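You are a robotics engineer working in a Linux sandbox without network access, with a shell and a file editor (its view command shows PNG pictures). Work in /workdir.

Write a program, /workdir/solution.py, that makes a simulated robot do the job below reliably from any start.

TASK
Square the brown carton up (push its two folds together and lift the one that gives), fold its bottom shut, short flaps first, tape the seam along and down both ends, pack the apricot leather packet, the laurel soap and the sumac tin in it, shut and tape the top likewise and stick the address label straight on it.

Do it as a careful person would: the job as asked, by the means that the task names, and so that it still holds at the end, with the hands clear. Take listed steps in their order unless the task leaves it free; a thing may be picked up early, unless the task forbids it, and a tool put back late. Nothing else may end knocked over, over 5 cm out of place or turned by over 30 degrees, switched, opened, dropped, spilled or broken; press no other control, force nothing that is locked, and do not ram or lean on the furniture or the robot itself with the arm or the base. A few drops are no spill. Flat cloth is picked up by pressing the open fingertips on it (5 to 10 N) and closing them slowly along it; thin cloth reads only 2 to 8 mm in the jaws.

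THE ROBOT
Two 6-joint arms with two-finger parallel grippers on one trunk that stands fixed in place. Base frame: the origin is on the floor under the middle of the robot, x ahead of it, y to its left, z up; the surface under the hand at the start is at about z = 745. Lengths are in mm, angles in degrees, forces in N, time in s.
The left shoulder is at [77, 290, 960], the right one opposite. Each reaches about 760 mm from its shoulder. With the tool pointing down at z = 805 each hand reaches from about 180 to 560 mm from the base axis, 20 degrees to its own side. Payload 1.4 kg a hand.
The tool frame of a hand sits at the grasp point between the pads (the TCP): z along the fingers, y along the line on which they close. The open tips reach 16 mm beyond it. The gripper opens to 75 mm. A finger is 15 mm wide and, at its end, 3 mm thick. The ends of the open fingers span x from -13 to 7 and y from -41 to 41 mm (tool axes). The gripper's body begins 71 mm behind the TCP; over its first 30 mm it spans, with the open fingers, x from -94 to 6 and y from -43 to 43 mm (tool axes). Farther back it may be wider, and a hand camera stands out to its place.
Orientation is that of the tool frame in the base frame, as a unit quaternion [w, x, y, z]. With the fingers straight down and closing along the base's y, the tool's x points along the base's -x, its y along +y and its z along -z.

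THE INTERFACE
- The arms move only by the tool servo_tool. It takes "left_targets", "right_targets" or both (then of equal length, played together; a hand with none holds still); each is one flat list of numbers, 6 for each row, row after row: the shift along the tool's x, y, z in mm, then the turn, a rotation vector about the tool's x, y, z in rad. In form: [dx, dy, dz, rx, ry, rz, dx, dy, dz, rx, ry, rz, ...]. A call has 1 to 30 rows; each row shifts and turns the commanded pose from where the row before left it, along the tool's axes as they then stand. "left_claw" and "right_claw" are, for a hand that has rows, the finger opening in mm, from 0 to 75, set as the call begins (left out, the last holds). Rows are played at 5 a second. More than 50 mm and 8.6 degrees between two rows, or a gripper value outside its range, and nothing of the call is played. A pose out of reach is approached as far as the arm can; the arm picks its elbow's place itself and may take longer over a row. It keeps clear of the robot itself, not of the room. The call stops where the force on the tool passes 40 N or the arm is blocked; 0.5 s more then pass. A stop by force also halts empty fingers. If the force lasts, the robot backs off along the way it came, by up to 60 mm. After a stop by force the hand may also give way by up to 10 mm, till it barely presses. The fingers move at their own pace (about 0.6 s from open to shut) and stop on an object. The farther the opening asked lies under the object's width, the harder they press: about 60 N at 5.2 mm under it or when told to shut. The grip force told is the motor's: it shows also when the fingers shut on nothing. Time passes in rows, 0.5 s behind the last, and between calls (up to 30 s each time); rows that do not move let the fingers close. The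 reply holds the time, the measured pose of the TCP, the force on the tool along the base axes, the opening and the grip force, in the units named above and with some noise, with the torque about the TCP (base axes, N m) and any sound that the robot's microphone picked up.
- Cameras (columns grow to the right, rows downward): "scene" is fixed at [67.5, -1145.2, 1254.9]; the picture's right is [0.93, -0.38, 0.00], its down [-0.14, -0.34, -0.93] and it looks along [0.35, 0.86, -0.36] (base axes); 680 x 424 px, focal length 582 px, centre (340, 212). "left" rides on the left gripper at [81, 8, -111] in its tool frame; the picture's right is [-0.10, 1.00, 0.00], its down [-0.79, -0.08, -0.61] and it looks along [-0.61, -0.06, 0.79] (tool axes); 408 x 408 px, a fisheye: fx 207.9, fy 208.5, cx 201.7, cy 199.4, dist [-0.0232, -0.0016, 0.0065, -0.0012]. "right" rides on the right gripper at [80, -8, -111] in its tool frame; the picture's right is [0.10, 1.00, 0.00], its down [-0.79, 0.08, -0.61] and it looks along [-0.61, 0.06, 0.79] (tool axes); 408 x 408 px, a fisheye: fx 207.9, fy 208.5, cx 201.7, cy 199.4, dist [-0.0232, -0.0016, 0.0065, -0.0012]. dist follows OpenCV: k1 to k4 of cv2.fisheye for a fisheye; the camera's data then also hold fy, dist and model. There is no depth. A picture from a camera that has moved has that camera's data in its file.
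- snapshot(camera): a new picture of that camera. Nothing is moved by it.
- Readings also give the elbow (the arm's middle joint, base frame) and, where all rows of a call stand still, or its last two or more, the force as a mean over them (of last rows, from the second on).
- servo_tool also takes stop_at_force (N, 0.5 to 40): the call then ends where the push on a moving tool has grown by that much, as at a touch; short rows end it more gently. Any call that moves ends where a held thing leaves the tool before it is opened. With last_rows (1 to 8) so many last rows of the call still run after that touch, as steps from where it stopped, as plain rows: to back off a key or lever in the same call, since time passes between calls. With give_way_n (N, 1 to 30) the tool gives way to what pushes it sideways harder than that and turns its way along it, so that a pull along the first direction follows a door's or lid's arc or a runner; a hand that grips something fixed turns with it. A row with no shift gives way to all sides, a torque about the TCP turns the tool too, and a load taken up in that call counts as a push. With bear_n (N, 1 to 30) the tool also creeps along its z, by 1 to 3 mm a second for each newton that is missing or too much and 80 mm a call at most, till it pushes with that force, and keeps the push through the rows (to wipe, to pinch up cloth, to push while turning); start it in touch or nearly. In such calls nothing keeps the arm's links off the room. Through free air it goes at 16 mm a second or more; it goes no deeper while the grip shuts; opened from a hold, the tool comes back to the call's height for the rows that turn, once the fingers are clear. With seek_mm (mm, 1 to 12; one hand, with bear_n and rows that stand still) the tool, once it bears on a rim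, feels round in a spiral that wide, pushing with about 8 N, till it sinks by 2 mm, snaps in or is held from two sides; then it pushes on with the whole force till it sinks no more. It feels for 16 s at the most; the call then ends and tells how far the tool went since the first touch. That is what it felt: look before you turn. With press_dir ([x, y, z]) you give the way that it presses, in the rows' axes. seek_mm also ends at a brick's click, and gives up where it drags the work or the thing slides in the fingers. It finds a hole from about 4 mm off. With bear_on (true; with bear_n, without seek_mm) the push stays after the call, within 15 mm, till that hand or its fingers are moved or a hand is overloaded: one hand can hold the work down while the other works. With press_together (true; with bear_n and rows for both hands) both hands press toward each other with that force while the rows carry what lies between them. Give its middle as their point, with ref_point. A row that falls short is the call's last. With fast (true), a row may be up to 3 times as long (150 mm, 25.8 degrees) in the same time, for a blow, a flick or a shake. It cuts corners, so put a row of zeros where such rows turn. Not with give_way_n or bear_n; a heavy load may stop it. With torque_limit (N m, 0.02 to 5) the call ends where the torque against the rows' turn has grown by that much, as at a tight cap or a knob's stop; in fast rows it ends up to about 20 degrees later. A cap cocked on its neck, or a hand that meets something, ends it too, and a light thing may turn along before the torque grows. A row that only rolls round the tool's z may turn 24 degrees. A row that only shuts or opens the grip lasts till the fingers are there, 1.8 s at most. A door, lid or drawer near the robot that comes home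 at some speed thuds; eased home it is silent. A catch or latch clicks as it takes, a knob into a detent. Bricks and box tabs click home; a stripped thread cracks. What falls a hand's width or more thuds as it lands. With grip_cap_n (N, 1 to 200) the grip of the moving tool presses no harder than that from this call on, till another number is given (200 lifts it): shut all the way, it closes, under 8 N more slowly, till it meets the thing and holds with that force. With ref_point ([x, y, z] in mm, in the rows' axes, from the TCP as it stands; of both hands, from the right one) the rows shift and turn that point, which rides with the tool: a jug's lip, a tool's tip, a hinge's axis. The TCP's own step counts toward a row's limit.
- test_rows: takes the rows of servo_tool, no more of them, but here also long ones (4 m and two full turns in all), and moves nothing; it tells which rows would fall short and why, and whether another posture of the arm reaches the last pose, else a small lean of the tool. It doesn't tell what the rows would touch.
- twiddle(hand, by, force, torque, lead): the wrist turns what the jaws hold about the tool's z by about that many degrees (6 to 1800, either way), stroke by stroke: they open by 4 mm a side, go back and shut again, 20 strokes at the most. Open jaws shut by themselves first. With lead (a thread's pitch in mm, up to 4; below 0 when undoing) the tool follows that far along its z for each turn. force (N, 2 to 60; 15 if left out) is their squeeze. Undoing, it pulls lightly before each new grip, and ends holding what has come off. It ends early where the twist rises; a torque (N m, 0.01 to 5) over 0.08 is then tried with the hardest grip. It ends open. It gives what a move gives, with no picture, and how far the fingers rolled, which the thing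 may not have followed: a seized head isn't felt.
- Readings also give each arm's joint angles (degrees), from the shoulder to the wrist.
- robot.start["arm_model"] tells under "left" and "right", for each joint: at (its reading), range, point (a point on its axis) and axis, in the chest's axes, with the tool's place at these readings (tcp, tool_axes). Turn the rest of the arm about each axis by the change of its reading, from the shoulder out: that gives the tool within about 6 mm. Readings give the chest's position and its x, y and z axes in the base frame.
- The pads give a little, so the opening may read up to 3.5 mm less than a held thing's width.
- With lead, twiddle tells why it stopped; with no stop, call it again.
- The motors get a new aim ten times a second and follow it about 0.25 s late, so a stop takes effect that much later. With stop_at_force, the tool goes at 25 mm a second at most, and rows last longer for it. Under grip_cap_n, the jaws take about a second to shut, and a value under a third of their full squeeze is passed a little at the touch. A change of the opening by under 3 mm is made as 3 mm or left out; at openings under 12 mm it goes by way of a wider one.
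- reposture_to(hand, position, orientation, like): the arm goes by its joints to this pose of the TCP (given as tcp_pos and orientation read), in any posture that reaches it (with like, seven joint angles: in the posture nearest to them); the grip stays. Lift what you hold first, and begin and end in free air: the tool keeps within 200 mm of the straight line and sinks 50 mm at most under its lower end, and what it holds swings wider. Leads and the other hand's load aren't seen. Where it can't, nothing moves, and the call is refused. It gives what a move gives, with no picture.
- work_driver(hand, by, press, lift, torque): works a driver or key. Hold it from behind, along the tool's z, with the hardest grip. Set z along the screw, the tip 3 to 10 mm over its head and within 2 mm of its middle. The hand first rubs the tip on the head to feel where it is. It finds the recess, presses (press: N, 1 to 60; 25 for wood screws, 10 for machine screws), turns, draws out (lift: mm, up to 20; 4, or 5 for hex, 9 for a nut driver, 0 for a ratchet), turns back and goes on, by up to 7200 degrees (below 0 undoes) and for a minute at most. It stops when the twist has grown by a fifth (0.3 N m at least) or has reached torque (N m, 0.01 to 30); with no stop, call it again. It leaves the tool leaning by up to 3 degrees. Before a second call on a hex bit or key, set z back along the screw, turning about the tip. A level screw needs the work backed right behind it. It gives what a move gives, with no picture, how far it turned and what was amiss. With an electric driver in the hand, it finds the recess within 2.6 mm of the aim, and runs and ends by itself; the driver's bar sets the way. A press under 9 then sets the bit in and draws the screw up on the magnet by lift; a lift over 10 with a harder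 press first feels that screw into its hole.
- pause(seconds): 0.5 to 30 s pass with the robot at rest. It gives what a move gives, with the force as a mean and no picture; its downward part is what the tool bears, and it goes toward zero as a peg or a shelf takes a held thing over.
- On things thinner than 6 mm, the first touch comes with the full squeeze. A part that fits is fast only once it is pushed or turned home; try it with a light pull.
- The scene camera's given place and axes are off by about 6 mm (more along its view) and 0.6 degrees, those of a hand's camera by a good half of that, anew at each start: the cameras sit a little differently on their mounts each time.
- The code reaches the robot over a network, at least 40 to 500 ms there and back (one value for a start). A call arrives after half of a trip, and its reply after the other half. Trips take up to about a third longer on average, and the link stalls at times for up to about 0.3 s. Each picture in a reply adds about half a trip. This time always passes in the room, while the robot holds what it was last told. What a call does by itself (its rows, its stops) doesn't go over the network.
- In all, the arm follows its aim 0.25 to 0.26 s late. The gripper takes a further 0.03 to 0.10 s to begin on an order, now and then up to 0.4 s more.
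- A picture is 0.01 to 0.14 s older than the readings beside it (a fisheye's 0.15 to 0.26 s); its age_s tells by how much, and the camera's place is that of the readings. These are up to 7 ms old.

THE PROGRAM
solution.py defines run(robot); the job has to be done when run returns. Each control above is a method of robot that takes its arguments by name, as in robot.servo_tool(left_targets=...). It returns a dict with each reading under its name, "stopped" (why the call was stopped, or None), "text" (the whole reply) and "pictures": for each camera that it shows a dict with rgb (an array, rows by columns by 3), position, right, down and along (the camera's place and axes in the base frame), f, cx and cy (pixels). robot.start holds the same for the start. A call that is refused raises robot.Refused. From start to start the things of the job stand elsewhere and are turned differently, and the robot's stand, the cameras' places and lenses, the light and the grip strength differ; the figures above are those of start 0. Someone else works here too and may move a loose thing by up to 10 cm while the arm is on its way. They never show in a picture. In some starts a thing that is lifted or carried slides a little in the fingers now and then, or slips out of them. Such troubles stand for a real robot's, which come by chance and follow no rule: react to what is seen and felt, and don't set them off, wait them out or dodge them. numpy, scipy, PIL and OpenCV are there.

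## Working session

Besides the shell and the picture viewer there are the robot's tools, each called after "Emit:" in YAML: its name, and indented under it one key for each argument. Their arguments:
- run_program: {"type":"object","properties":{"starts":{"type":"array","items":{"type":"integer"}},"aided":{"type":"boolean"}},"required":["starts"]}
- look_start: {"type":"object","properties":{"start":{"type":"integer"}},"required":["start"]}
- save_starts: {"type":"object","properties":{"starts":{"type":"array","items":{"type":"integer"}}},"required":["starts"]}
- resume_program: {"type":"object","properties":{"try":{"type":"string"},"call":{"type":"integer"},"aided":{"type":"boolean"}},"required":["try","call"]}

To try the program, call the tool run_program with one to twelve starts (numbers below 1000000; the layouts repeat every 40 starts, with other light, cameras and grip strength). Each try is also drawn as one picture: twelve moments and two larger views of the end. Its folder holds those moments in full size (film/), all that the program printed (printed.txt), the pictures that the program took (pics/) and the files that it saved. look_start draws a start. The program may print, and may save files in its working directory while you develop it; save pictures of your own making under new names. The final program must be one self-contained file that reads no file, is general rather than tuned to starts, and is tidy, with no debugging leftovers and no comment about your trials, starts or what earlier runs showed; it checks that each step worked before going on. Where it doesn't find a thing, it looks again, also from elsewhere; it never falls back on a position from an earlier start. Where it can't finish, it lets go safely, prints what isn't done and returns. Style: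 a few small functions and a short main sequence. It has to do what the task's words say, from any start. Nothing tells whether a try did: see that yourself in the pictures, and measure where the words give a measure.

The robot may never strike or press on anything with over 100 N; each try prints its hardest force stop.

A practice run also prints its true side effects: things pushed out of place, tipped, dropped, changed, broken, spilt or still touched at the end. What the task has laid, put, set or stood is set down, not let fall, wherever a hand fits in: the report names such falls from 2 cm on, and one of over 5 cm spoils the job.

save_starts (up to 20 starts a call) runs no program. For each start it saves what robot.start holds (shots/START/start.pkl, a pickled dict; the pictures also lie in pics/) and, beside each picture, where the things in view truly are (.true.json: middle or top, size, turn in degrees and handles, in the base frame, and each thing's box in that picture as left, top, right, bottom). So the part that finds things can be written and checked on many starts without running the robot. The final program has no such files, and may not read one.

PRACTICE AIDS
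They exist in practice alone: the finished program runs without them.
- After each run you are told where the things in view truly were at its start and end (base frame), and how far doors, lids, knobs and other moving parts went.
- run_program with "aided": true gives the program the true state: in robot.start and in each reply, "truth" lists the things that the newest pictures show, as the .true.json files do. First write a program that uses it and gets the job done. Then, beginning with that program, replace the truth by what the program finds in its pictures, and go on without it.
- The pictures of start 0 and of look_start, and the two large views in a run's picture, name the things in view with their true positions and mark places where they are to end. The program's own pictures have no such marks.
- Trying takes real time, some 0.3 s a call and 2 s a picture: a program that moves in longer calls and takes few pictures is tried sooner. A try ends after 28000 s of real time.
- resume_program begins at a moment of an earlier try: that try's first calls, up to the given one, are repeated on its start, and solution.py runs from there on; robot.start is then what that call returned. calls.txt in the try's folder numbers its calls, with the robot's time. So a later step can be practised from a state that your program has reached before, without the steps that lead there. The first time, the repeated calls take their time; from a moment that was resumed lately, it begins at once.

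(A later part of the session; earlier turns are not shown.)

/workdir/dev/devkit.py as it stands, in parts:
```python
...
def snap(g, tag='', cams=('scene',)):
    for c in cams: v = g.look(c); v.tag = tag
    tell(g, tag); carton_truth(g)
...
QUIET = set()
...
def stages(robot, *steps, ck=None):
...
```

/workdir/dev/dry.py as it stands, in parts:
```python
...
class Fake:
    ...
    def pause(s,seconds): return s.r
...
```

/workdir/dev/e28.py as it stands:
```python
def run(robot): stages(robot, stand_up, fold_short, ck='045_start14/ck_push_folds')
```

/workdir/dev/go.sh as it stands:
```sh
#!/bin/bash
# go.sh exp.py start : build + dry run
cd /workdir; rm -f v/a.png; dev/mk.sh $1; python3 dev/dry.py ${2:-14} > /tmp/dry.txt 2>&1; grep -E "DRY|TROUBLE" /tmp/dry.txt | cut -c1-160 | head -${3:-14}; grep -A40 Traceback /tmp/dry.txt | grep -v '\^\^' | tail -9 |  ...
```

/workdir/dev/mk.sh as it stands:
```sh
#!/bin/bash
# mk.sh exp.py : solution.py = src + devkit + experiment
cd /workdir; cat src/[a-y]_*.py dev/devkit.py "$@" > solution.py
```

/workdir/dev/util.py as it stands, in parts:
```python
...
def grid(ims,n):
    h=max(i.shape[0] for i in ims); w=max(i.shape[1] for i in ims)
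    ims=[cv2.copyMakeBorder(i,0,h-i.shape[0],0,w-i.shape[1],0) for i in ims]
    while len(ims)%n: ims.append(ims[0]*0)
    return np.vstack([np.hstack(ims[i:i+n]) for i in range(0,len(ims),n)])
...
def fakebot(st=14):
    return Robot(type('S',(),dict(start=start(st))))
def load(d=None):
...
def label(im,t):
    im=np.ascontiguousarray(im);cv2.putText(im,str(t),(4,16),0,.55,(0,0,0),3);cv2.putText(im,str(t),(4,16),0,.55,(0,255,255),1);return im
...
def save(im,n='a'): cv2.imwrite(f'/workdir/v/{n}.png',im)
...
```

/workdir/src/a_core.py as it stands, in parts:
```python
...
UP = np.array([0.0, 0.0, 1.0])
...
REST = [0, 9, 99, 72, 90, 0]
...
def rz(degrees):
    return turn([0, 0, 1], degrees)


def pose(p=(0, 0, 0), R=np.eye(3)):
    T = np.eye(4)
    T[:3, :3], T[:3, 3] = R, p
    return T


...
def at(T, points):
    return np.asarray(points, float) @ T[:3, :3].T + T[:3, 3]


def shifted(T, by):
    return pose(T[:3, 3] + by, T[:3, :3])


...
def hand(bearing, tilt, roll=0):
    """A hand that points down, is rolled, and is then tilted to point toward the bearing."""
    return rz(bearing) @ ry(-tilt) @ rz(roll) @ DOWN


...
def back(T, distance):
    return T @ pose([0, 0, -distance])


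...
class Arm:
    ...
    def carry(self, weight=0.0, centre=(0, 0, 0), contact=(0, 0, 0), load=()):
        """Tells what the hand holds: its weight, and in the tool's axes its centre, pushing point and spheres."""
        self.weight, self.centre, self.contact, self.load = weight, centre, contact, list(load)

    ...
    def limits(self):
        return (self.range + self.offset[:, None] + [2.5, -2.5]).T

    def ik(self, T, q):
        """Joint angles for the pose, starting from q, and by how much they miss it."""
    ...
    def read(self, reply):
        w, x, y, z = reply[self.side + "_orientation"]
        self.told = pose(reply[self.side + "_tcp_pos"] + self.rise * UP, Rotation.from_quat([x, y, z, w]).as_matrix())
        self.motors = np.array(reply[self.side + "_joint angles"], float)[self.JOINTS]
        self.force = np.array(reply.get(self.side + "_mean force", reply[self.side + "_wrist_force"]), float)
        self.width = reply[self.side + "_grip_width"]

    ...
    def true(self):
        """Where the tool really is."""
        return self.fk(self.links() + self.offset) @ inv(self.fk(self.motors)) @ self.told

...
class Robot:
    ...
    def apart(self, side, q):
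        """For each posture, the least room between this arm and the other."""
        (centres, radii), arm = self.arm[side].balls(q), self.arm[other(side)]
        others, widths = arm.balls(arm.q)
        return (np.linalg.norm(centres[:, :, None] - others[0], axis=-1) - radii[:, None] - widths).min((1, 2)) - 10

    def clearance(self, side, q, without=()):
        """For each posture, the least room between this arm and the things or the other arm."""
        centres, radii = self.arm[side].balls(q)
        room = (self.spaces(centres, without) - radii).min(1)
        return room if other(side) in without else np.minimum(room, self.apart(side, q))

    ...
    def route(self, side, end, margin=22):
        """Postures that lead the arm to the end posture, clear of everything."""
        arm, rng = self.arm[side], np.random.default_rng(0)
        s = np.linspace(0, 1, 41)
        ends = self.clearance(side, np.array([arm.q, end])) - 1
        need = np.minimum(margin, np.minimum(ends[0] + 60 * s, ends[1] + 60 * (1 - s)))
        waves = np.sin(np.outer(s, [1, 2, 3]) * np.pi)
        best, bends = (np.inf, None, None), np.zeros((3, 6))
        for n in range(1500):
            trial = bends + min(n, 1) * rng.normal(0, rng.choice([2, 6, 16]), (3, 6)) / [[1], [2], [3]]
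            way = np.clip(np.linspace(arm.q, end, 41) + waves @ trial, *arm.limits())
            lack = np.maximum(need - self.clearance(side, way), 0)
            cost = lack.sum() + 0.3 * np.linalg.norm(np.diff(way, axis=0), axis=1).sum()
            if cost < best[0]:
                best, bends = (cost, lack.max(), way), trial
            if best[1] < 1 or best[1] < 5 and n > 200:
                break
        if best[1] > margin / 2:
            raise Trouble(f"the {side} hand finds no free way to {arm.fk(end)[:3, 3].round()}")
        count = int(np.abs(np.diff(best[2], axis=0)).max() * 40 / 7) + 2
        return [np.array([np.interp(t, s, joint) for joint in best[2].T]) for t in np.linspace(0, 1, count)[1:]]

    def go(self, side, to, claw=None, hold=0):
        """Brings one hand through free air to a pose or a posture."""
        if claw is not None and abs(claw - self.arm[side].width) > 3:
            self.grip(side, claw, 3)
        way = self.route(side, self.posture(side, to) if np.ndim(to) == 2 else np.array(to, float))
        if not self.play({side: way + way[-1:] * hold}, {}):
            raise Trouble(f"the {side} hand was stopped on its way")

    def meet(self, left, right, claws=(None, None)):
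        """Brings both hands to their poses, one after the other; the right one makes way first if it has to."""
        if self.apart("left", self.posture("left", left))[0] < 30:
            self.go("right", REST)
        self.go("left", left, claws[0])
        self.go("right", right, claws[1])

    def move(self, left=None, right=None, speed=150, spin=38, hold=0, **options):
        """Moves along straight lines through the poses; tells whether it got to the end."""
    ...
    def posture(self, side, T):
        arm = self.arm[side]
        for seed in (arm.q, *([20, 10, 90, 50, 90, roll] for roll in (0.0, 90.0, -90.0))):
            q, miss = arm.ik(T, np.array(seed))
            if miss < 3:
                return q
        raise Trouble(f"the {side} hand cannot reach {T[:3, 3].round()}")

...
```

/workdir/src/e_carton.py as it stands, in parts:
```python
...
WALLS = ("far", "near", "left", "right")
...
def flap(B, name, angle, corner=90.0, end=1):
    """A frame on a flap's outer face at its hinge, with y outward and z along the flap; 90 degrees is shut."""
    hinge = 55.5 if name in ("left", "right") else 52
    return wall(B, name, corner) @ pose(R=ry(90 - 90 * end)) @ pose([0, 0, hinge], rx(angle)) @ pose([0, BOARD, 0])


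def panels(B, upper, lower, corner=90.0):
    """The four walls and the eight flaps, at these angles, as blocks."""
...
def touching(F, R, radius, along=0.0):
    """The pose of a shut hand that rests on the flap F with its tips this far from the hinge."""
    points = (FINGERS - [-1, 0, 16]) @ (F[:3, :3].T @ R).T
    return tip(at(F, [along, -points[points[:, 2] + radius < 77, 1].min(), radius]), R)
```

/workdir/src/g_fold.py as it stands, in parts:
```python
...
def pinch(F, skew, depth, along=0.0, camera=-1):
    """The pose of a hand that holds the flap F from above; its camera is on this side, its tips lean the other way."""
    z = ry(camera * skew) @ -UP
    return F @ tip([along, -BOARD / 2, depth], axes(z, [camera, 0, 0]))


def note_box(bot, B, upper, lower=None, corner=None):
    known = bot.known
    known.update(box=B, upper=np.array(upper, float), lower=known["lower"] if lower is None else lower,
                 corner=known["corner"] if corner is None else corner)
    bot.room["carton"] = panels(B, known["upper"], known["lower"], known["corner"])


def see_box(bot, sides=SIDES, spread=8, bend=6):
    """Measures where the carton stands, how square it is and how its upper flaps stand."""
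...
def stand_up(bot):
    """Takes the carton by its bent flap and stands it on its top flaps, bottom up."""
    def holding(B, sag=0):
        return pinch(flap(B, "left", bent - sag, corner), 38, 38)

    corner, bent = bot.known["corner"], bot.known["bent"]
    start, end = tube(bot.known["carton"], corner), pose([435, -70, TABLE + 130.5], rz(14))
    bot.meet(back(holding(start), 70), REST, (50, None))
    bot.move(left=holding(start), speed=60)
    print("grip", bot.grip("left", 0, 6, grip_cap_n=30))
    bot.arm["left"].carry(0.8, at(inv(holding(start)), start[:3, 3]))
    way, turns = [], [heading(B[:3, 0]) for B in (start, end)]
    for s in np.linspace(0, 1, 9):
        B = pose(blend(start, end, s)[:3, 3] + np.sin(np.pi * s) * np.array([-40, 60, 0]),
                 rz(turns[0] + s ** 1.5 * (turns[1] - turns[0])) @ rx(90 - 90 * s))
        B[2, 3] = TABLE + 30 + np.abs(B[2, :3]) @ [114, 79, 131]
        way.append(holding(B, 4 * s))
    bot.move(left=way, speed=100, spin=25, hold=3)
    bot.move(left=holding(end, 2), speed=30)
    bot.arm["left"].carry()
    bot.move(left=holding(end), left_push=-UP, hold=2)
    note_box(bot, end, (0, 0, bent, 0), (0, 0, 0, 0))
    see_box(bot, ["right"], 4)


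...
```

Emit:
resume_program:
  try: "045_start14"
  call: 101
  aided: true

```text
start 14: the program ran to its end; ended at 317 s after 63 calls; force stops 0; side effects: parcel back bottom is still touched; parcel right bottom is still touched; picture: runs/049_start14/film.png
truly, at the start (base frame, mm): apricot leather packet middle [402.0, 390.0, 760.0], turned -170.0 degrees; brown carton inside top [446.0, -24.0, 823.0], turned -90.0 degrees; laurel soap middle [360.0, -362.0, 766.0], turned -90.0 degrees; sumac tin middle [460.0, -366.0, 763.0], turned -94.0 degrees; address label middle [427.0, 255.0, 825.0], turned -170.0 degrees; brown carton back bottom flap middle [402.0, -174.0, 756.0], turned to 0.0 degrees (shut 90.0, open 0.0); brown carton right bottom flap middle [406.0, -209.0, 749.0], turned to -0.0 degrees (shut 90.0, open 0.0); brown carton left bottom flap middle [406.0, 11.0, 753.0], turned to 0.0 degrees (shut 90.0, open 0.0); label feeder middle [433.0, 222.0, 787.0], turned -170.0 degrees; brown carton front bottom flap middle [402.0, -24.0, 747.0], turned to 0.0 degrees (shut 90.0, open 0.0); brown carton back wall middle [496.0, -173.0, 756.0], turned to 178.0 degrees (shut 90.0, open 0.0); brown carton right wall middle [496.0, -209.0, 749.0], turned to 2.0 degrees (shut 90.0, open 0.0); brown carton left wall middle [495.0, 12.0, 753.0], turned to 2.0 degrees (shut 90.0, open 0.0); label tray middle [420.0, 297.0, 751.0], turned -170.0 degrees; brown carton back top flap middle [590.0, -173.0, 756.0], turned to 0.0 degrees (shut 90.0, open 0.0); brown carton right top flap middle [586.0, -208.0, 749.0], turned to -0.0 degrees (shut 90.0, open 0.0)
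truly, at the end (base frame, mm): brown carton middle [389.0, -154.0, 877.0], turned 12.0 degrees; apricot leather packet middle [402.0, 391.0, 760.0], turned -169.0 degrees; brown carton inside top [373.0, -79.0, 926.0], turned 12.0 degrees; laurel soap middle [360.0, -362.0, 766.0], turned -90.0 degrees; sumac tin middle [460.0, -366.0, 763.0], turned -94.0 degrees; address label middle [427.0, 255.0, 825.0], turned -169.0 degrees; brown carton back bottom flap middle [418.0, 15.0, 965.0], turned to -31.4 degrees (shut 90.0, open 0.0); brown carton right bottom flap middle [496.0, -52.0, 961.0], turned to 30.9 degrees (shut 90.0, open 0.0); brown carton back wall middle [423.0, -4.0, 876.0], turned to 115.2 degrees (shut 90.0, open 0.0); brown carton right wall middle [515.0, -56.0, 876.0], turned to 64.8 degrees (shut 90.0, open 0.0); brown carton left bottom flap middle [307.0, -104.0, 965.0], turned to 16.1 degrees (shut 90.0, open 0.0); brown carton front bottom flap middle [390.0, -157.0, 970.0], turned to -4.8 degrees (shut 90.0, open 0.0); brown carton left wall middle [297.0, -102.0, 876.0], turned to 64.8 degrees (shut 90.0, open 0.0); brown carton right top flap middle [515.0, -57.0, 787.0], turned to 0.0 degrees (shut 90.0, open 0.0); brown carton back top flap middle [423.0, -4.0, 783.0], turned to -0.4 degrees (shut 90.0, open 0.0); brown carton left top flap middle [297.0, -102.0, 787.0], turned to 0.0 degrees (shut 90.0, open 0.0)
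truly, parts that move: brown carton back bottom flap turns from 90 (shut) to 0 (open) degrees: 0 at the start, -33.1 to 0 on the way, -31.4 at the end; brown carton right bottom flap turns from 90 (shut) to 0 (open) degrees: -0 at the start, -0 to 48.4 on the way, 30.9 at the end; brown carton left bottom flap turns from 90 (shut) to 0 (open) degrees: 0 at the start, 0 to 39.3 on the way, 16.1 at the end; brown carton front bottom flap turns from 90 (shut) to 0 (open) degrees: 0 at the start, -7.3 to 0.1 on the way, -4.8 at the end; brown carton back wall turns from 90 (shut) to 0 (open) degrees: 178 at the start, 60 to 178 on the way, 115.2 at the end; brown carton right wall turns from 90 (shut) to 0 (open) degrees: 2 at the start, 2 to 120 on the way, 64.8 at the end; brown carton left wall turns from 90 (shut) to 0 (open) degrees: 2 at the start, 2 to 120 on the way, 64.8 at the end; brown carton back top flap turns from 90 (shut) to 0 (open) degrees: 0 at the start, -0.9 to 0.4 on the way, -0.4 at the end
28 90 l [408.  26. 982.] e[ 7. -0.  9.] a3 P[ 0.1 -0.8 -2.5] w3 r [363. -88. 953.] e[-18. -13.   3.] a5 P[ 2.4  1.9 -6.9] w0
     B64 C[ 539 -103  876]y18t90 L116 R116
130 110 l [409.  26. 982.] e[8. 0. 9.] a3 P[ 0.7 -0.7 -2.4] w3 r [358. -90. 945.] e[-21. -15.  12.] a5 P[  1.9   2.  -11.7] w0
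     C[ 539 -102  876]y18t90 Ft0 Lb36
132 125 l [410.  28. 982.] e[9. 2. 8.] a3 P[ 1.1 -0.5 -2.2] w3 r [357. -90. 944.] e[-17. -14.  24.] a3 P[  2.    2.5 -17.1] w0
     Bt-0 Lb31
134 140 l [409.  27. 982.] e[8. 1. 8.] a3 P[ 1.8 -0.5 -2.5] w3 r [356. -89. 943.] e[-10. -11.  35.] a1 P[  2.5   3.3 -21. ] w0
     Lb27
139 free l [409.  27. 982.] e[8. 1. 9.] a3 P[ 0.5 -1.3 -3. ] w3 r [362. -81. 986.] e[-4. -4.  0.] a1 P[0.6 0.6 0.8] w0
     B67 C[ 533 -108  876]y18t90 L113 R113
143 -3 l [408.  25. 982.] e[ 7. -1.  9.] a2 P[ 0.6 -1.1 -2.9] w3 r [583. -29. 990.] e[ 0.  2. -0.] a1 P[ 0.  -0.2  0.1] w0
     B92 C[ 473 -140  877]y16t90 L88 Lb19 R88
145 10 l [407.  24. 982.] e[ 6. -2.  9.] a2 P[ 1.4 -0.8 -3. ] w3 r [553. -37. 993.] e[-0. -0. -5.] a1 P[-2.1 -0.8 -0.5] w0
     B105 C[ 435 -148  877]y15t90 Fb-3 L75 R75 Rb8
147 25 l [406.  23. 982.] e[ 5. -3.  9.] a2 P[ 1.7 -0.5 -2.8] w3 r [529. -41. 994.] e[ 1.  1. -3.] a0 P[-3.  -1.1 -1.4] w0
     B108 C[ 421 -149  876]y14t90 Fb-4 L72 R72 Rb17
149 45 l [406.  23. 982.] e[ 5. -3.  9.] a1 P[ 2.  -0.4 -2.8] w3 r [502. -43. 983.] e[-1.  4. -3.] a1 P[-3.5 -1.9 -1.4] w0
     C[ 420 -150  876]y14t90 Rb38
151 65 l [406.  22. 982.] e[ 4. -4.  8.] a2 P[ 1.7 -0.4 -2.9] w3 r [490. -44. 973.] e[2. 6. 1.] a2 P[-3.  -1.8 -1.9] w0
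     C[ 420 -151  876]y14t90 Rb48
153 90 l [406.  22. 982.] e[ 4. -4.  8.] a2 P[ 0.9 -0.4 -2.7] w3 r [498. -46. 967.] e[17.  6. 19.] a6 P[-2.8 -0.7 -5. ] w0
     Rb46
155 110 l [405.  21. 982.] e[ 4. -5.  9.] a2 P[ 0.3 -0.6 -2.9] w3 r [512. -43. 954.] e[29.  8. 26.] a8 P[-2.4 -0.1 -5.6] w0
     Rb44
157 125 l [405.  21. 982.] e[ 4. -5.  9.] a2 P[-0.3 -0.8 -2.9] w3 r [523. -41. 943.] e[33.  9. 28.] a10 P[-1.3  0.1 -5.6] w0
     C[ 420 -150  876]y14t90 Rb41
159 140 l [405.  21. 982.] e[ 3. -5.  9.] a2 P[-0.5 -1.1 -3.2] w3 r [529. -41. 938.] e[30.  7. 33.] a9 P[ 1.3  1.1 -6.9] w0
     Rb40
164 free l [401.  17. 982.] e[-0. -9.  9.] a2 P[ 2.3 -0.4 -3.7] w3 r [500. -50. 983.] e[ 3. -1.  1.] a1 P[-1.2  0.   0.3] w0
     B115 C[ 389 -154  877]y12t90 Fb-5 L65 Lb16 R65 Rb31
checkpoint fold_short at call 164
164  l [401.  17. 982.] e[-0. -9.  9.] a2 P[ 2.3 -0.4 -3.7] w3 r [500. -50. 983.] e[ 3. -1.  1.] a1 P[-1.2  0.   0.3] w0
```

```bash
cd /workdir; head -22 runs/049_start14/printed.txt | cut -c1-200; cd dev; python3 -c "
from util import *
V,_,_=load()
S=[v for v in V if v.arm is None]
ims=[label(cv2.resize(v.rgb[70:290,190:400,::-1],None,fx=1.6,fy=1.6,interpolation=cv2.INTER_CUBIC),f'{v.n} {getattr(v,\"tag\",\"\")}') for v in [S[i] for i in (0,2,3,4,10,12,13,15)]]
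save(grid(ims,4))"
```

```text
grip 3.0
      fit [113, 115] [ 4.1 -7.1  1.   2.1 -2.3 -4.7  2.5 -1.   1.8] 0.39
checkpoint stand_up at call 115
115  l [405.  24. 984.] e[ 4. -2. 10.] a2 P[ 1.6 -1.2 -3.6] w3 r [ 344. -120. 1108.] e[1. 1. 3.] a1 P[ 0.1  0.3 -1.1] w0
      soap[ 360 -362  766]y-90t0 B93 Bb-31 Bt-1 C[ 468 -143  878]y16t90 Fb0 L87 Lb0 Lt0 R87 Rb-0 Rt0 acket[402 391 760]y-169t0 c tin[ 460 -366  763]y-94t0 label[427 255 825]y-169t0
118 -3 l [406.  24. 984.] e[ 4. -2. 10.] a2 P[ 1.6 -1.2 -3.6] w3 r [299. -92. 997.] e[ 1. -0. -2.] a1 P[-0.   0.2  0. ] w0
120 10 l [407.  25. 983.] e[ 5. -1. 10.] a2 P[ 0.2 -1.2 -3.1] w3 r [319. -87. 998.] e[-0. -0. -5.] a1 P[1.5 0.3 1.3] w0
     B88 C[ 484 -137  877]y17t90 L92 Lb8 R92
122 25 l [407.  26. 982.] e[ 6. -0.  9.] a3 P[-1.  -1.  -2.4] w3 r [335. -82. 997.] e[-6.  1. -3.] a2 P[3.2 0.4 0.3] w0
     B85 C[ 494 -132  876]y18t90 L95 Lb17 R95
124 45 l [407.  26. 982.] e[ 6. -0.  9.] a3 P[-0.9 -1.1 -2.6] w3 r [357. -73. 985.] e[-5.  5. -4.] a2 P[ 3.4 -0.5  1. ] w0
     Ft0 Lb38
126 65 l [408.  25. 982.] e[ 7. -1.  9.] a3 P[-0.6 -0.9 -2.5] w3 r [366. -80. 974.] e[-9. -4. -0.] a3 P[ 2.6  1.  -3.7] w0
     B73 C[ 521 -117  876]y18t90 Ft1 L107 Lb39 R107
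128 90 l [408.  26. 982.] e[ 7. -0.  9.] a3 P[ 0.1 -0.8 -2.5] w3 r [363. -88. 953.] e[-18. -13.   3.] a5 P[ 2.4  1.9 -6.9] w0
     B64 C[ 539 -103  876]y18t90 L116 R116
130 110 l [409.  26. 982.] e[8. 0. 9.] a3 P[ 0.7 -0.7 -2.4] w3 r [358. -90. 945.] e[-21. -15.  12.] a5 P[  1.9   2.  -11.7] w0
     C[ 539 -102  876]y18t90 Ft0 Lb36
132 125 l [410.  28. 982.] e[9. 2. 8.] a3 P[ 1.1 -0.5 -2.2] w3 r [357. -90. 944.] e[-17. -14.  24.] a3 P[  2.    2.5 -17.1] w0
     Bt-0 Lb31
134 140 l [409.  27. 982.] e[8. 1. 8.] a3 P[ 1.8 -0.5 -2.5] w3 r [356. -89. 943.] e[-10. -11.  35.] a1 P[  2.5   3.3 -21. ] w0
     Lb27
```

View /workdir/v/a.png

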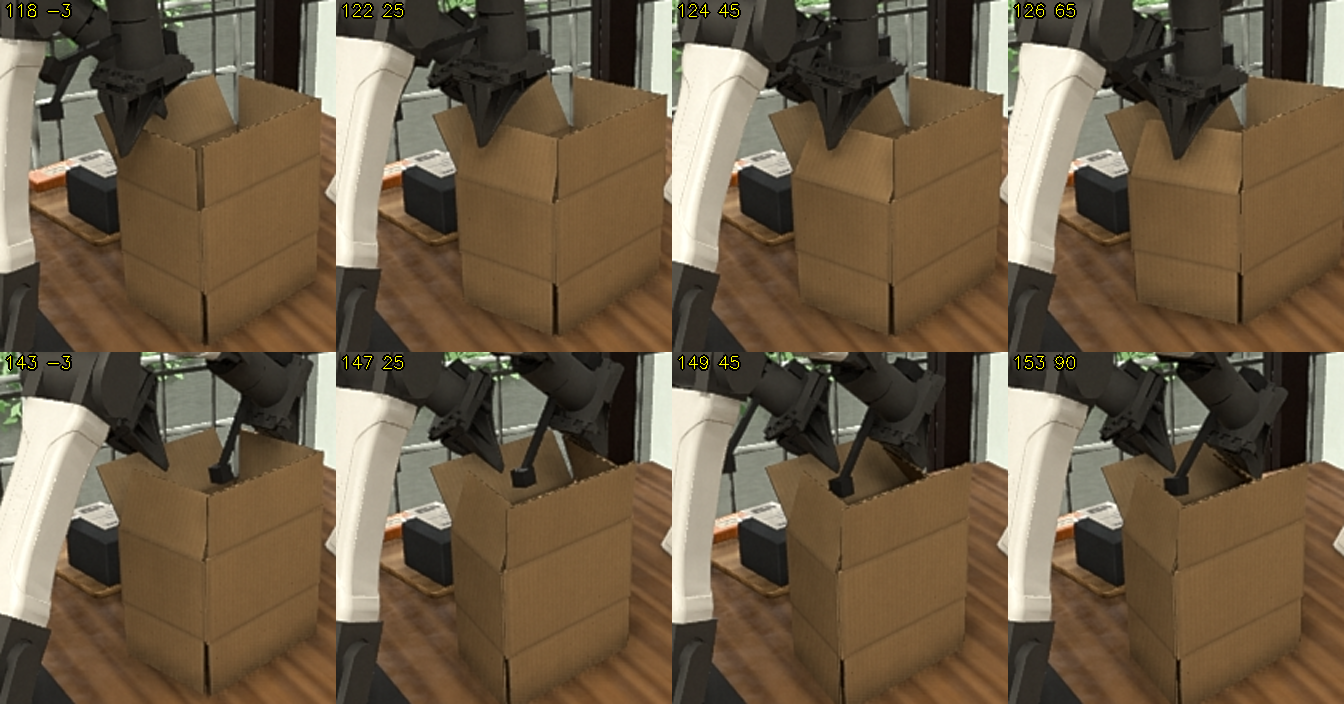

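```bash
cd /workdir; cat > dev/e29.py <<'EOF'
def fold_short(bot):
    def hands(angle, down=0, ahead=0):
        F = flap(B, name, angle, corner)
        R = B[:3, :3] @ hand(0, np.interp(angle, [0, 50, 90, 135], tilts))
        inward = -flap(B, name, 0, corner)[:3, 1]
        return dict(right=touching(F, R, np.interp(angle, [0, 45, 90], [58, 58, 60])), right_push=ahead * inward - down * UP)

    B, corner = bot.known["box"], bot.known["corner"]
    bot.go("left", REST); QUIET.add("left")
    for name, tilts in (("near", (0, -5, 10, 20)), ("far", (58, 55, 35, 25))):
        bot.go("right", shifted(hands(-3)["right"], 12 * UP), 45)
        for angle, down, ahead in ((-1, 0, 0), (0, 4, 0.5), (12, 6, 1), (28, 6, 0.5), (45, 6, 0), (65, 6, 0), (90, 6, 0), (110, 7, 0), (125, 8, 0), (138, 9, 0)):
            bot.move(**hands(angle, down, ahead), speed=40)
            if angle >= 0: snap(bot, angle)
        bot.robot.pause(seconds=3)
        for angle, down in ((110, 3), (80, 0), (50, 0)):
            bot.move(**hands(angle, down), speed=70)
        snap(bot, "free")
        bot.known["upper"][WALLS.index(name)] = 85
        note_box(bot, B, bot.known["upper"])
def run(robot): stages(robot, fold_short, ck='047_start14/ck_stand_up')
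EOF
dev/go.sh dev/e29.py 14
```

```text
TROUBLE the right hand cannot reach [ 358. -121. 1003.]
built
```

```bash
cd /workdir; sed -i 's/("near", (0, -5, 10, 20))/("near", (7, 4, 10, 20))/' dev/e29.py; dev/go.sh dev/e29.py 14
```

```text
built
```

Emit:
resume_program:
  try: "047_start14"
  call: 123
  aided: true

```text
start 14: the program ran to its end; ended at 345 s after 53 calls; force stops 0; side effects: none; picture: runs/050_start14/film.png
truly, at the start (base frame, mm): apricot leather packet middle [402.0, 390.0, 760.0], turned -170.0 degrees; brown carton inside top [446.0, -24.0, 823.0], turned -90.0 degrees; laurel soap middle [360.0, -362.0, 766.0], turned -90.0 degrees; sumac tin middle [460.0, -366.0, 763.0], turned -94.0 degrees; address label middle [427.0, 255.0, 825.0], turned -170.0 degrees; brown carton back bottom flap middle [402.0, -174.0, 756.0], turned to 0.0 degrees (shut 90.0, open 0.0); brown carton right bottom flap middle [406.0, -209.0, 749.0], turned to -0.0 degrees (shut 90.0, open 0.0); brown carton left bottom flap middle [406.0, 11.0, 753.0], turned to 0.0 degrees (shut 90.0, open 0.0); label feeder middle [433.0, 222.0, 787.0], turned -170.0 degrees; brown carton front bottom flap middle [402.0, -24.0, 747.0], turned to 0.0 degrees (shut 90.0, open 0.0); brown carton back wall middle [496.0, -173.0, 756.0], turned to 178.0 degrees (shut 90.0, open 0.0); brown carton right wall middle [496.0, -209.0, 749.0], turned to 2.0 degrees (shut 90.0, open 0.0); brown carton left wall middle [495.0, 12.0, 753.0], turned to 2.0 degrees (shut 90.0, open 0.0); label tray middle [420.0, 297.0, 751.0], turned -170.0 degrees; brown carton back top flap middle [590.0, -173.0, 756.0], turned to 0.0 degrees (shut 90.0, open 0.0);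 brown carton right top flap middle [586.0, -208.0, 749.0], turned to -0.0 degrees (shut 90.0, open 0.0)
truly, at the end (base frame, mm): brown carton middle [544.0, -57.0, 876.0], turned 53.0 degrees; apricot leather packet middle [402.0, 391.0, 760.0], turned -169.0 degrees; brown carton inside top [483.0, -10.0, 926.0], turned 53.0 degrees; laurel soap middle [360.0, -362.0, 766.0], turned -90.0 degrees; sumac tin middle [460.0, -366.0, 763.0], turned -94.0 degrees; address label middle [427.0, 255.0, 825.0], turned -169.0 degrees; brown carton back bottom flap middle [418.0, 60.0, 965.0], turned to -29.4 degrees (shut 90.0, open 0.0); brown carton front bottom flap middle [545.0, -57.0, 970.0], turned to -1.4 degrees (shut 90.0, open 0.0); brown carton left bottom flap middle [428.0, -85.0, 965.0], turned to 16.5 degrees (shut 90.0, open 0.0); brown carton right bottom flap middle [556.0, 85.0, 966.0], turned to 0.0 degrees (shut 90.0, open 0.0); brown carton back wall middle [433.0, 49.0, 876.0], turned to 96.3 degrees (shut 90.0, open 0.0); brown carton left wall middle [421.0, -93.0, 876.0], turned to 83.7 degrees (shut 90.0, open 0.0); brown carton right wall middle [556.0, 85.0, 876.0], turned to 83.7 degrees (shut 90.0, open 0.0); brown carton back top flap middle [433.0, 49.0, 783.0], turned to 0.1 degrees (shut 90.0, open 0.0); brown carton front top flap middle [544.0, -56.0, 783.0], turned to 0.9 degrees (shut 90.0, open 0.0); brown carton left top flap middle [421.0, -93.0, 787.0], turned to 0.0 degrees (shut 90.0, open 0.0)
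truly, parts that move: brown carton back bottom flap turns from 90 (shut) to 0 (open) degrees: 0 at the start, -29.6 to 0 on the way, -29.4 at the end; brown carton right bottom flap turns from 90 (shut) to 0 (open) degrees: -0 at the start, -0 to -0 on the way, 0 at the end; brown carton left bottom flap turns from 90 (shut) to 0 (open) degrees: 0 at the start, 0 to 33.5 on the way, 16.5 at the end; brown carton front bottom flap turns from 90 (shut) to 0 (open) degrees: 0 at the start, -1.8 to 0.1 on the way, -1.4 at the end; brown carton back wall turns from 90 (shut) to 0 (open) degrees: 178 at the start, 92 to 178 on the way, 96.3 at the end; brown carton right wall turns from 90 (shut) to 0 (open) degrees: 2 at the start, 2 to 88 on the way, 83.7 at the end; brown carton left wall turns from 90 (shut) to 0 (open) degrees: 2 at the start, 2 to 88 on the way, 83.7 at the end; brown carton back top flap turns from 90 (shut) to 0 (open) degrees: 0 at the start, -0.6 to 0.3 on the way, 0.1 at the end
129 0 r [ 330. -146. 1002.] e[ 1.  2. -2.] a0 P[ 0.4  0.1 -4.3] w45
      soap[ 360 -362  766]y-90t0 B92 Bb-30 Bt-1 C[ 488 -101  876]y46t90 Fb0 L88 Lb2 Lt0 Rb-0 acket[402 391 760]y-169t0 c tin[ 460 -366  763]y-94t0 eeder[433 223 787]y-169t0 label[427 255 825]y-169t0
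131 12 r [ 344. -136. 1001.] e[ 0. -1. -4.] a1 P[ 0.7  0.9 -4.3] w45
     B100 Ft1 L80 Lb10
133 28 r [ 356. -125. 1000.] e[-2. -4. -2.] a2 P[ 0.5  1.1 -5.9] w45
     C[498 -92 876]y47t90 Lb13
135 45 r [ 369. -118.  996.] e[-3. -9.  4.] a2 P[ 0.3  1.4 -8. ] w45
     Fb-2 Lb24
137 65 r [ 381. -100.  959.] e[ -2.  -1. -17.] a3 P[0.1 0.2 0. ] w45
     B98 Bt-0 C[552 -37 876]y54t90 Fb-1 L82 Lb15
139 90 r [390. -90. 948.] e[ 1.  4. -2.] a1 P[-0.3 -0.7 -4.5] w45
     Lb22
141 110 r [390. -92. 930.] e[ 3.  3. -2.] a1 P[-0.6 -0.6 -5.5] w45
     Fb-2 Lb29
143 125 r [388. -92. 919.] e[6. 7. 2.] a2 P[-0.5 -0.8 -7.9] w45
     Lb30
145 138 r [ 358. -114.  885.] e[-19. -10. -22.] a6 P[ 0.1 -0.3 -0.3] w45
     B97 C[566 -30 876]y53t90 Fb-1 L83 Lb13
150 free r [ 374. -106.  988.] e[-1. -1. -1.] a0 P[0.1 0.  0.4] w45
     Bb-29 C[573 -28 876]y54t90
155 0 r [507.  38. 962.] e[-17.  -9. -33.] a7 P[-0.2 -0.7 -0.1] w45
     B96 C[573 -27 876]y53t90 L84 R84 Rt0
157 12 r [479.   9. 943.] e[-25. -17. -57.] a12 P[-0.2 -0.5  0.2] w45
159 28 r [460.  -7. 945.] e[-24. -17. -54.] a11 P[-0.6 -0.7  0.5] w45
     C[563 -37 876]y53t90 Lb10
161 45 r [446. -21. 941.] e[-22. -15. -48.] a10 P[-0.8 -0.9  0.7] w45
     C[550 -50 876]y53t90
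163 65 r [434. -32. 933.] e[-22. -15. -41.] a9 P[-0.1 -0.3 -0.2] w45
     C[544 -57 876]y53t90
165 90 r [431. -36. 917.] e[-19. -14. -33.] a7 P[-0.3 -0.3  0.9] w45
167 110 r [433. -35. 896.] e[-19. -15. -31.] a7 P[-0.  -0.  -0.4] w45
     Lb13
169 125 r [438. -27. 889.] e[-19. -13. -24.] a6 P[ 0.6  0.3 -3.4] w45
     Lb23
171 138 r [445. -22. 881.] e[-18. -12. -22.] a6 P[ 0.4  0.3 -4.5] w45
     Lb33
176 free r [464. -10. 984.] e[-0. -0. -1.] a0 P[ 0.4  0.3 -0.5] w45
     Lb16
checkpoint fold_short at call 176
176  r [464. -10. 984.] e[-0. -0. -1.] a0 P[ 0.4  0.3 -0.5] w45
```

```bash
cd /workdir/dev; python3 -c "
from util import *
V,_,_=load()
S=[v for v in V if v.arm is None]
ims=[label(cv2.resize(v.rgb[90:300,220:370,::-1],None,fx=2.1,fy=2.1,interpolation=cv2.INTER_CUBIC),f'{v.n} {getattr(v,\"tag\",\"\")}') for v in S[:5]]
save(grid(ims,5))"; grep -n "" ../runs/050_start14/calls.txt | sed -n '127,138p' | cut -c1-120
```

```text
127:127 276.4 s servo_tool
128:128 277.6 s servo_tool
129:129 278.0 s snapshot
130:130 279.7 s servo_tool
131:131 280.1 s snapshot
132:132 281.8 s servo_tool
133:133 282.2 s snapshot
134:134 283.8 s servo_tool
135:135 284.2 s snapshot
136:136 286.0 s servo_tool
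137:137 286.3 s snapshot
138:138 288.2 s servo_tool
```

View /workdir/v/a.png

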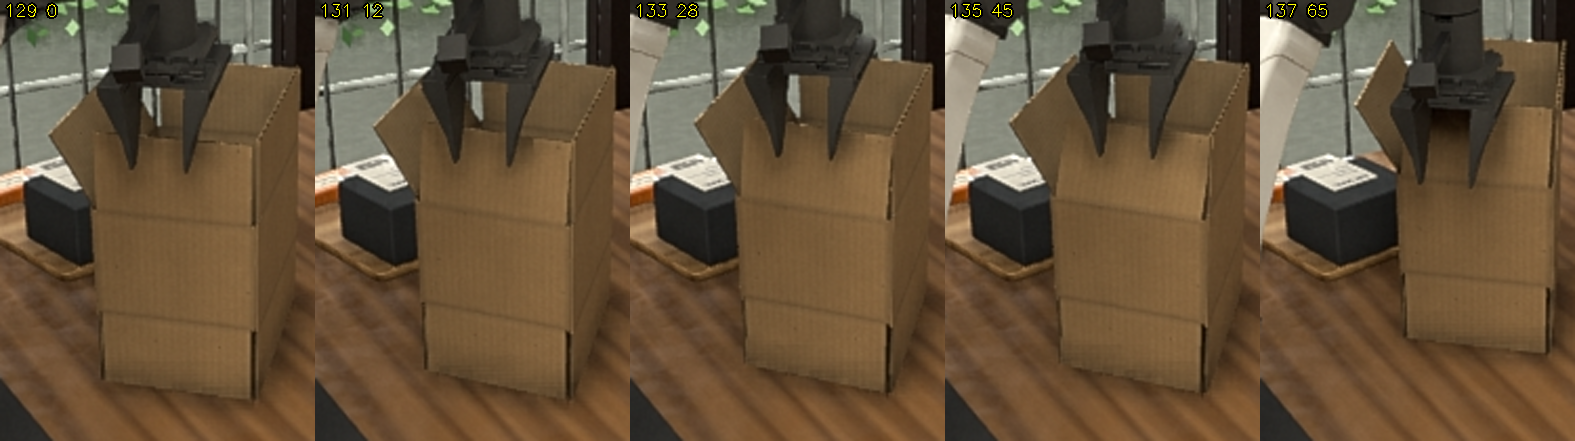

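```bash
cd /workdir
cd dev; cat > s7.py <<'EOF'
from util import *
import sys
g=fakebot(14)
g.arm['right'].width=0; g.arm['left'].width=3
AN=(-12,20,55,90,115,137)
def ev(x,B,name,upper,show=False):
    worst=99;pen=0;out=[]; q=np.array([20,10,90,50,90,0.]); arm=g.arm['right']
    for i,a in enumerate(AN):
        s=np.clip(a/135,0,1); up=[a if n==name else u for n,u in zip(WALLS,upper)]; P=panels(B,up,(0,0,0,0))
        p=x[0]*(1-s)+x[1]*s; R=B[:3,:3]@hand(*p[:3]); F=flap(B,name,a); T=touching(F,R,60,np.interp(a,[55,115],[58,48])*(1 if name=='near' else -1))
        q,miss=arm.ik(T,q); lo,hi=arm.limits(); jm=min(np.minimum(q-lo,hi-q).min(),(q[2]-25)/2)
        g.room['c']=[p_ for j,p_ in enumerate(P) if j!=4+WALLS.index(name) and (j!=WALLS.index(name) or a<60)]
        cl=g.clearance('right',q,('left',))[0]; ap=g.apart('right',q)[0]
        pen+=miss*3+max(0,10-jm)*2+max(0,20-cl)*.1; worst=min(worst,cl+4,ap)
        out.append((round(cl),round(ap),round(jm),round(miss)))
    if show: print(out)
    return pen-min(worst,25)+np.abs(x[0]-x[1]).sum()*.03+np.abs(x[:,2]).sum()*.02
def opt(B,x,name,upper,n=400):
    x=np.array(x,float); rng=np.random.default_rng(1); best=ev(x,B,name,upper)
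    for i in range(n):
        y=x+rng.normal(0,1,x.shape)*[8,5,10]*rng.choice([.3,1,2])*(rng.random(x.shape)<.4); c=ev(y,B,name,upper)
        if c<best: best,x=c,y
    print(name,'cost',round(best,1),x.round().astype(int).tolist(),end=' '); ev(x,B,name,upper,True)
for b in ((435,-70,14),(435,-40,-5)):
  B=pose([b[0],b[1],875.5],rz(b[2]))
  for skew,along in ((38,0),(25,0)):
    print(b,skew,along); g.arm['left'].q=g.posture('left',pinch(flap(B,'left',-29),skew,38,along))
    opt(B,[[25,48,0],[25,26,0]],'near',(0,0,-29,0)); opt(B,[[20,42,0],[20,25,0]],'far',(0,88,-29,0))
EOF
python3 s7.py
```

```text
(435, -70, 14) 38 0
near cost -23.6 [[41, 44, -30], [41, 44, -31]] [(49, 33, 48, 0), (40, 43, 46, 0), (30, 29, 45, 0), (21, 25, 46, 0), (24, 32, 49, 0), (24, 39, 45, 0)]
far cost -22.1 [[42, 49, -34], [42, 23, -34]] [(43, 76, 11, 0), (42, 58, 19, 0), (32, 40, 22, 0), (20, 35, 23, 0), (22, 32, 21, 0), (21, 34, 16, 0)]
(435, -70, 14) 25 0
near cost -24.8 [[41, 51, 0], [41, 51, 0]] [(48, 46, 42, 0), (40, 47, 48, 0), (31, 41, 49, 0), (21, 30, 46, 0), (24, 38, 42, 0), (24, 45, 39, 0)]
far cost -22.1 [[49, 53, -37], [50, 23, -39]] [(29, 84, 11, 0), (33, 54, 19, 0), (32, 40, 22, 0), (21, 37, 23, 0), (23, 34, 20, 0), (21, 37, 15, 0)]
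(435, -40, -5) 38 0
near cost -24.2 [[36, 56, -16], [36, 55, -16]] [(48, 33, 49, 0), (40, 42, 47, 0), (31, 37, 47, 0), (21, 29, 49, 0), (24, 35, 45, 0), (24, 40, 43, 0)]
far cost -22.0 [[40, 46, -35], [40, 23, -35]] [(50, 70, 12, 0), (41, 56, 18, 0), (32, 39, 20, 0), (20, 34, 22, 0), (22, 31, 20, 0), (20, 34, 15, 0)]
(435, -40, -5) 25 0
near cost -24.8 [[40, 51, 0], [39, 51, 0]] [(48, 47, 46, 0), (40, 48, 45, 0), (31, 42, 44, 0), (21, 31, 47, 0), (24, 39, 49, 0), (24, 45, 48, 0)]
far cost -22.0 [[39, 48, -32], [41, 23, -33]] [(48, 70, 14, 0), (41, 41, 20, 0), (32, 30, 21, 0), (20, 30, 22, 0), (21, 28, 19, 0), (20, 33, 14, 0)]
```

```bash
cd /workdir; python3 - <<'EOF'
p='/workdir/src/g_fold.py'; s=open(p).read()
a=s.index('    bot.move(left=holding(end, 2), speed=30)')
s=s[:a]+'''    bot.move(left=shifted(holding(end, 2), 3 * UP), speed=30)
    bot.arm["left"].carry()
    bot.move(left=shifted(holding(end), 2 * UP), hold=2)
    bot.grip("left", 40, grip_cap_n=200)
    bot.move(left=back(holding(end), 60))
    note_box(bot, end, (0, 0, bent, 0), (0, 0, 0, 0))
    see_box(bot)


def crease(angle):
    """About the moment, in N mm, that bends a fresh flap this far."""
    return np.interp(angle, [0, 17, 135], [0, 220, 700])


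def fold_short(bot):
    """Folds the short flaps in as far as they go, close by the wall whose flap the left hand holds."""
    def hands(angle, force=0):
        F = flap(B, name, angle, corner)
        R = B[:3, :3] @ hand(41, np.interp(angle, [0, 135], tilts), -32)
        push = -force * F[:3, 1] - np.interp(angle, [90, 135], [0, 0.3]) * force * F[:3, 2] * -1 * 0
        return dict(left=grip, right=touching(F, R, 60, side * np.interp(angle, [55, 115], [58, 50])),
                    right_push=push, left_push=-push * [1, 1, 0] - min(force / 6, 2) * UP)

    B, corner, right = bot.known["box"], bot.known["corner"], bot.arm["right"]
    grip = pinch(flap(B, "left", bot.known["upper"][2], corner), 28, 38)
    bot.meet(back(grip, 60), REST, (40, 0))
    bot.move(left=grip, speed=60)
    bot.grip("left", 0, 5)
    right.carry(contact=(-1, 0, 14))
    for name, tilts, side in (("near", (45, 42), 1), ("far", (49, 23), -1)):
        bot.go("right", hands(-14)["right"])
        bot.move(**hands(-1), speed=40)
        more = 0
        for angle in (8, 17, 30, 45, 60, 75, 90, 105, 120, 130, 138):
            force = min(crease(angle) / 62 + more, 16)
            bot.move(**hands(angle, force), speed=40)
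            lag = (at(right.true(), right.contact) - at(right.goal, right.contact)) @ flap(B, name, angle, corner)[:3, 1]
            more += 0.25 * lag
            snap(bot, f"{angle} f{force:.1f} lag{lag:.0f}")
        bot.robot.pause(seconds=3)
        for angle, force in ((115, 5), (90, 0), (60, 0)):
            bot.move(**hands(angle, force), speed=70)
        snap(bot, "free")
        bot.known["upper"][WALLS.index(name)] = 85
        note_box(bot, B, bot.known["upper"])
'''
s=s.replace(' - np.interp(angle, [90, 135], [0, 0.3]) * force * F[:3, 2] * -1 * 0','')
open(p,'w').write(s)
EOF
dev/go.sh dev/e28.py 14
```

```text
DRY: call 122 short right [ 269.8 -262.   979.3] [ 6.3 10.1 98.3 85.5 89.4 17.4] 9
built
```

```bash
cd /workdir; python3 - <<'EOF'
p='/workdir/src/a_core.py'; s=open(p).read()
s=s.replace("way = np.clip(np.linspace(arm.q, end, 41) + waves @ trial, *arm.limits())","way = np.clip(np.linspace(arm.q, end, 41) + waves @ trial, low + 4 * waves[:, :1], high - 4 * waves[:, :1])")
s=s.replace("        best, bends = (np.inf, None, None), np.zeros((3, 6))\n","        best, bends, (low, high) = (np.inf, None, None), np.zeros((3, 6)), arm.limits()\n")
open(p,'w').write(s)
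EOF
dev/go.sh dev/e28.py 14
```

```text
built
```

Emit:
resume_program:
  try: "045_start14"
  call: 101
  aided: true

```text
start 14: the program ran to its end; ended at 361 s after 84 calls; force stops 0; side effects: parcel back bottom is still touched; parcel right bottom is still touched; picture: runs/051_start14/film.png
truly, at the start (base frame, mm): apricot leather packet middle [402.0, 390.0, 760.0], turned -170.0 degrees; brown carton inside top [446.0, -24.0, 823.0], turned -90.0 degrees; laurel soap middle [360.0, -362.0, 766.0], turned -90.0 degrees; sumac tin middle [460.0, -366.0, 763.0], turned -94.0 degrees; address label middle [427.0, 255.0, 825.0], turned -170.0 degrees; brown carton back bottom flap middle [402.0, -174.0, 756.0], turned to 0.0 degrees (shut 90.0, open 0.0); brown carton right bottom flap middle [406.0, -209.0, 749.0], turned to -0.0 degrees (shut 90.0, open 0.0); brown carton left bottom flap middle [406.0, 11.0, 753.0], turned to 0.0 degrees (shut 90.0, open 0.0); label feeder middle [433.0, 222.0, 787.0], turned -170.0 degrees; brown carton front bottom flap middle [402.0, -24.0, 747.0], turned to 0.0 degrees (shut 90.0, open 0.0); brown carton back wall middle [496.0, -173.0, 756.0], turned to 178.0 degrees (shut 90.0, open 0.0); brown carton right wall middle [496.0, -209.0, 749.0], turned to 2.0 degrees (shut 90.0, open 0.0); brown carton left wall middle [495.0, 12.0, 753.0], turned to 2.0 degrees (shut 90.0, open 0.0); label tray middle [420.0, 297.0, 751.0], turned -170.0 degrees; brown carton back top flap middle [590.0, -173.0, 756.0], turned to 0.0 degrees (shut 90.0, open 0.0); brown carton right top flap middle [586.0, -208.0, 749.0], turned to -0.0 degrees (shut 90.0, open 0.0)
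truly, at the end (base frame, mm): brown carton middle [385.0, -139.0, 877.0], turned 13.0 degrees; brown carton inside top [368.0, -64.0, 927.0], turned 13.0 degrees; laurel soap middle [360.0, -362.0, 766.0], turned -90.0 degrees; sumac tin middle [460.0, -366.0, 763.0], turned -94.0 degrees; address label middle [427.0, 255.0, 825.0], turned -169.0 degrees; brown carton back bottom flap middle [415.0, 28.0, 967.0], turned to -27.5 degrees (shut 90.0, open 0.0); brown carton right bottom flap middle [491.0, -35.0, 960.0], turned to 33.5 degrees (shut 90.0, open 0.0); brown carton back wall middle [418.0, 11.0, 877.0], turned to 116.1 degrees (shut 90.0, open 0.0); brown carton right wall middle [511.0, -39.0, 876.0], turned to 63.9 degrees (shut 90.0, open 0.0); brown carton left bottom flap middle [297.0, -89.0, 967.0], turned to 5.8 degrees (shut 90.0, open 0.0); brown carton front bottom flap middle [386.0, -140.0, 971.0], turned to -1.5 degrees (shut 90.0, open 0.0); brown carton left wall middle [293.0, -88.0, 878.0], turned to 63.9 degrees (shut 90.0, open 0.0); brown carton back top flap middle [418.0, 11.0, 783.0], turned to -0.3 degrees (shut 90.0, open 0.0); brown carton right top flap middle [510.0, -40.0, 787.0], turned to 0.0 degrees (shut 90.0, open 0.0); brown carton left top flap middle [292.0, -88.0, 788.0], turned to -0.8 degrees (shut 90.0, open 0.0); brown carton front top flap middle [385.0, -138.0, 783.0], turned to 0.9 degrees (shut 90.0, open 0.0)
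truly, parts that move: brown carton back bottom flap turns from 90 (shut) to 0 (open) degrees: 0 at the start, -32.2 to 0 on the way, -27.5 at the end; brown carton right bottom flap turns from 90 (shut) to 0 (open) degrees: -0 at the start, -0 to 59.9 on the way, 33.5 at the end; brown carton left bottom flap turns from 90 (shut) to 0 (open) degrees: 0 at the start, 0 to 21.4 on the way, 5.8 at the end; brown carton front bottom flap turns from 90 (shut) to 0 (open) degrees: 0 at the start, -2.8 to 0.1 on the way, -1.5 at the end; brown carton back wall turns from 90 (shut) to 0 (open) degrees: 178 at the start, 45 to 178 on the way, 116.1 at the end; brown carton right wall turns from 90 (shut) to 0 (open) degrees: 2 at the start, 2 to 135 on the way, 63.9 at the end; brown carton left wall turns from 90 (shut) to 0 (open) degrees: 2 at the start, 2 to 135 on the way, 63.9 at the end; brown carton back top flap turns from 90 (shut) to 0 (open) degrees: 0 at the start, -0.3 to 3.5 on the way, -0.3 at the end
 w0
     B86 Bb-29 Bt1 C[ 529 -105  884]y20t89 L94 R94
155 free l [426.  38. 981.] e[19. 11.  3.] a5 P[-3.7 -1.5  0.7] w3 r [357. -40. 961.] e[-8. -8. -6.] a3 P[ 2.4  3.3 -2.1] w0
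     B62 Bb-27 C[563 -78 885]y19t91 L118 Lb11 R118 eeder[433 223 787]y-169t0
160 8 f1.7 lag1 l [412.  29. 978.] e[ 6.  2. -0.] a1 P[0.3 0.3 0.5] w3 r [543.  14. 993.] e[ 1. -2. -1.] a0 P[-1.5  0.1 -0.7] w0
     B100 Bb-28 Bt0 C[ 448 -138  876]y15t90 L80 Lb6 R80 Rb10
162 17 f3.8 lag-6 l [413.  29. 978.] e[ 6.  2. -0.] a1 P[2.1 0.8 0.2] w3 r [522.  14. 989.] e[-5.  1. -5.] a1 P[-2.7 -0.6 -1. ] w0
     B104 C[ 434 -139  877]y15t90 L76 R76 Rb23
164 30 f3.1 lag-1 l [410.  27. 978.] e[ 4. -0. -1.] a1 P[1.6 0.9 0.2] w3 r [512.   9. 985.] e[ 2.  0. -4.] a1 P[-2.3  0.1 -2. ] w0
     B105 C[ 427 -142  876]y13t90 L75 R75 Rb29
166 45 f3.9 lag5 l [410.  27. 978.] e[ 3. -0. -0.] a1 P[1.7 0.9 0.1] w3 r [502.   7. 981.] e[ 7.  1. -0.] a1 P[-3.2 -0.4 -3.1] w0
     Rb38
168 60 f6.1 lag-4 l [410.  27. 978.] e[ 3.  0. -0.] a1 P[ 2.3  0.7 -0.6] w3 r [483.  -4. 966.] e[-1. -8. -4.] a1 P[-2.7  0.9 -5.7] w0
     B108 C[ 417 -141  876]y13t90 Ft0 L72 R72 Rb60
170 75 f6.0 lag8 l [410.  27. 979.] e[ 3.  0. -0.] a1 P[ 1.   0.3 -0.9] w3 r [493.  -5. 960.] e[17. -5.  4.] a3 P[-2.7  1.3 -7.3] w0
172 90 f9.0 lag10 l [409.  27. 979.] e[ 2. -0. -0.] a1 P[-0.5 -0.  -1.3] w3 r [508.  -9. 949.] e[36. -6. 10.] a8 P[-4.2  0.7 -8.4] w0
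     Bt1 C[ 416 -140  876]y13t90
174 105 f12.5 lag-6 l [406.  26. 979.] e[-1. -1.  0.] a1 P[-3.3 -0.4 -1.7] w3 r [522. -14. 928.] e[49. -9.  6.] a10 P[-2.6  1.3 -9.8] w0
     B121 C[ 381 -133  876]y13t90 Fb-1 L59 R59 Rb34
176 120 f12.1 lag-28 l [403.  24. 980.] e[-4. -2.  1.] a1 P[-5.4 -0.8 -1.8] w3 r [534. -14. 905.] e[56. -9. -2.] a11 P[-1.5  1.2 -6.4] w0
     C[ 378 -134  876]y13t90 Rb37
178 130 f5.6 lag-25 l [402.  26. 979.] e[-5. -1.  1.] a1 P[-2.5 -1.  -1.5] w3 r [531. -13. 904.] e[ 48. -10.   5.] a10 P[-2.8  1.5 -2.6] w0
     B123 C[ 373 -132  876]y13t90 L57 R57 Rb35
180 138 f-0.3 lag-19 l [403.  28. 979.] e[-3.  1.  0.] a1 P[ 1.2 -0.7 -0.6] w3 r [526. -13. 903.] e[ 38. -10.  11.] a8 P[-5.3  1.3 -0. ] w0
     B126 C[ 363 -128  877]y13t90 Fb-2 L54 R54 Rb33
185 free l [400.  26. 980.] e[-7. -1.  1.] a2 P[ 1.7 -0.6 -0.8] w3 r [495.   0. 975.] e[11. -3.  5.] a2 P[-0.7  1.2 -1.6] w0
     B116 Bt-0 C[ 385 -139  877]y13t90 L64 R64 Rb34
checkpoint fold_short at call 185
185  l [400.  26. 980.] e[-7. -1.  1.] a2 P[ 1.7 -0.6 -0.8] w3 r [495.   0. 975.] e[11. -3.  5.] a2 P[-0.7  1.2 -1.6] w0
```

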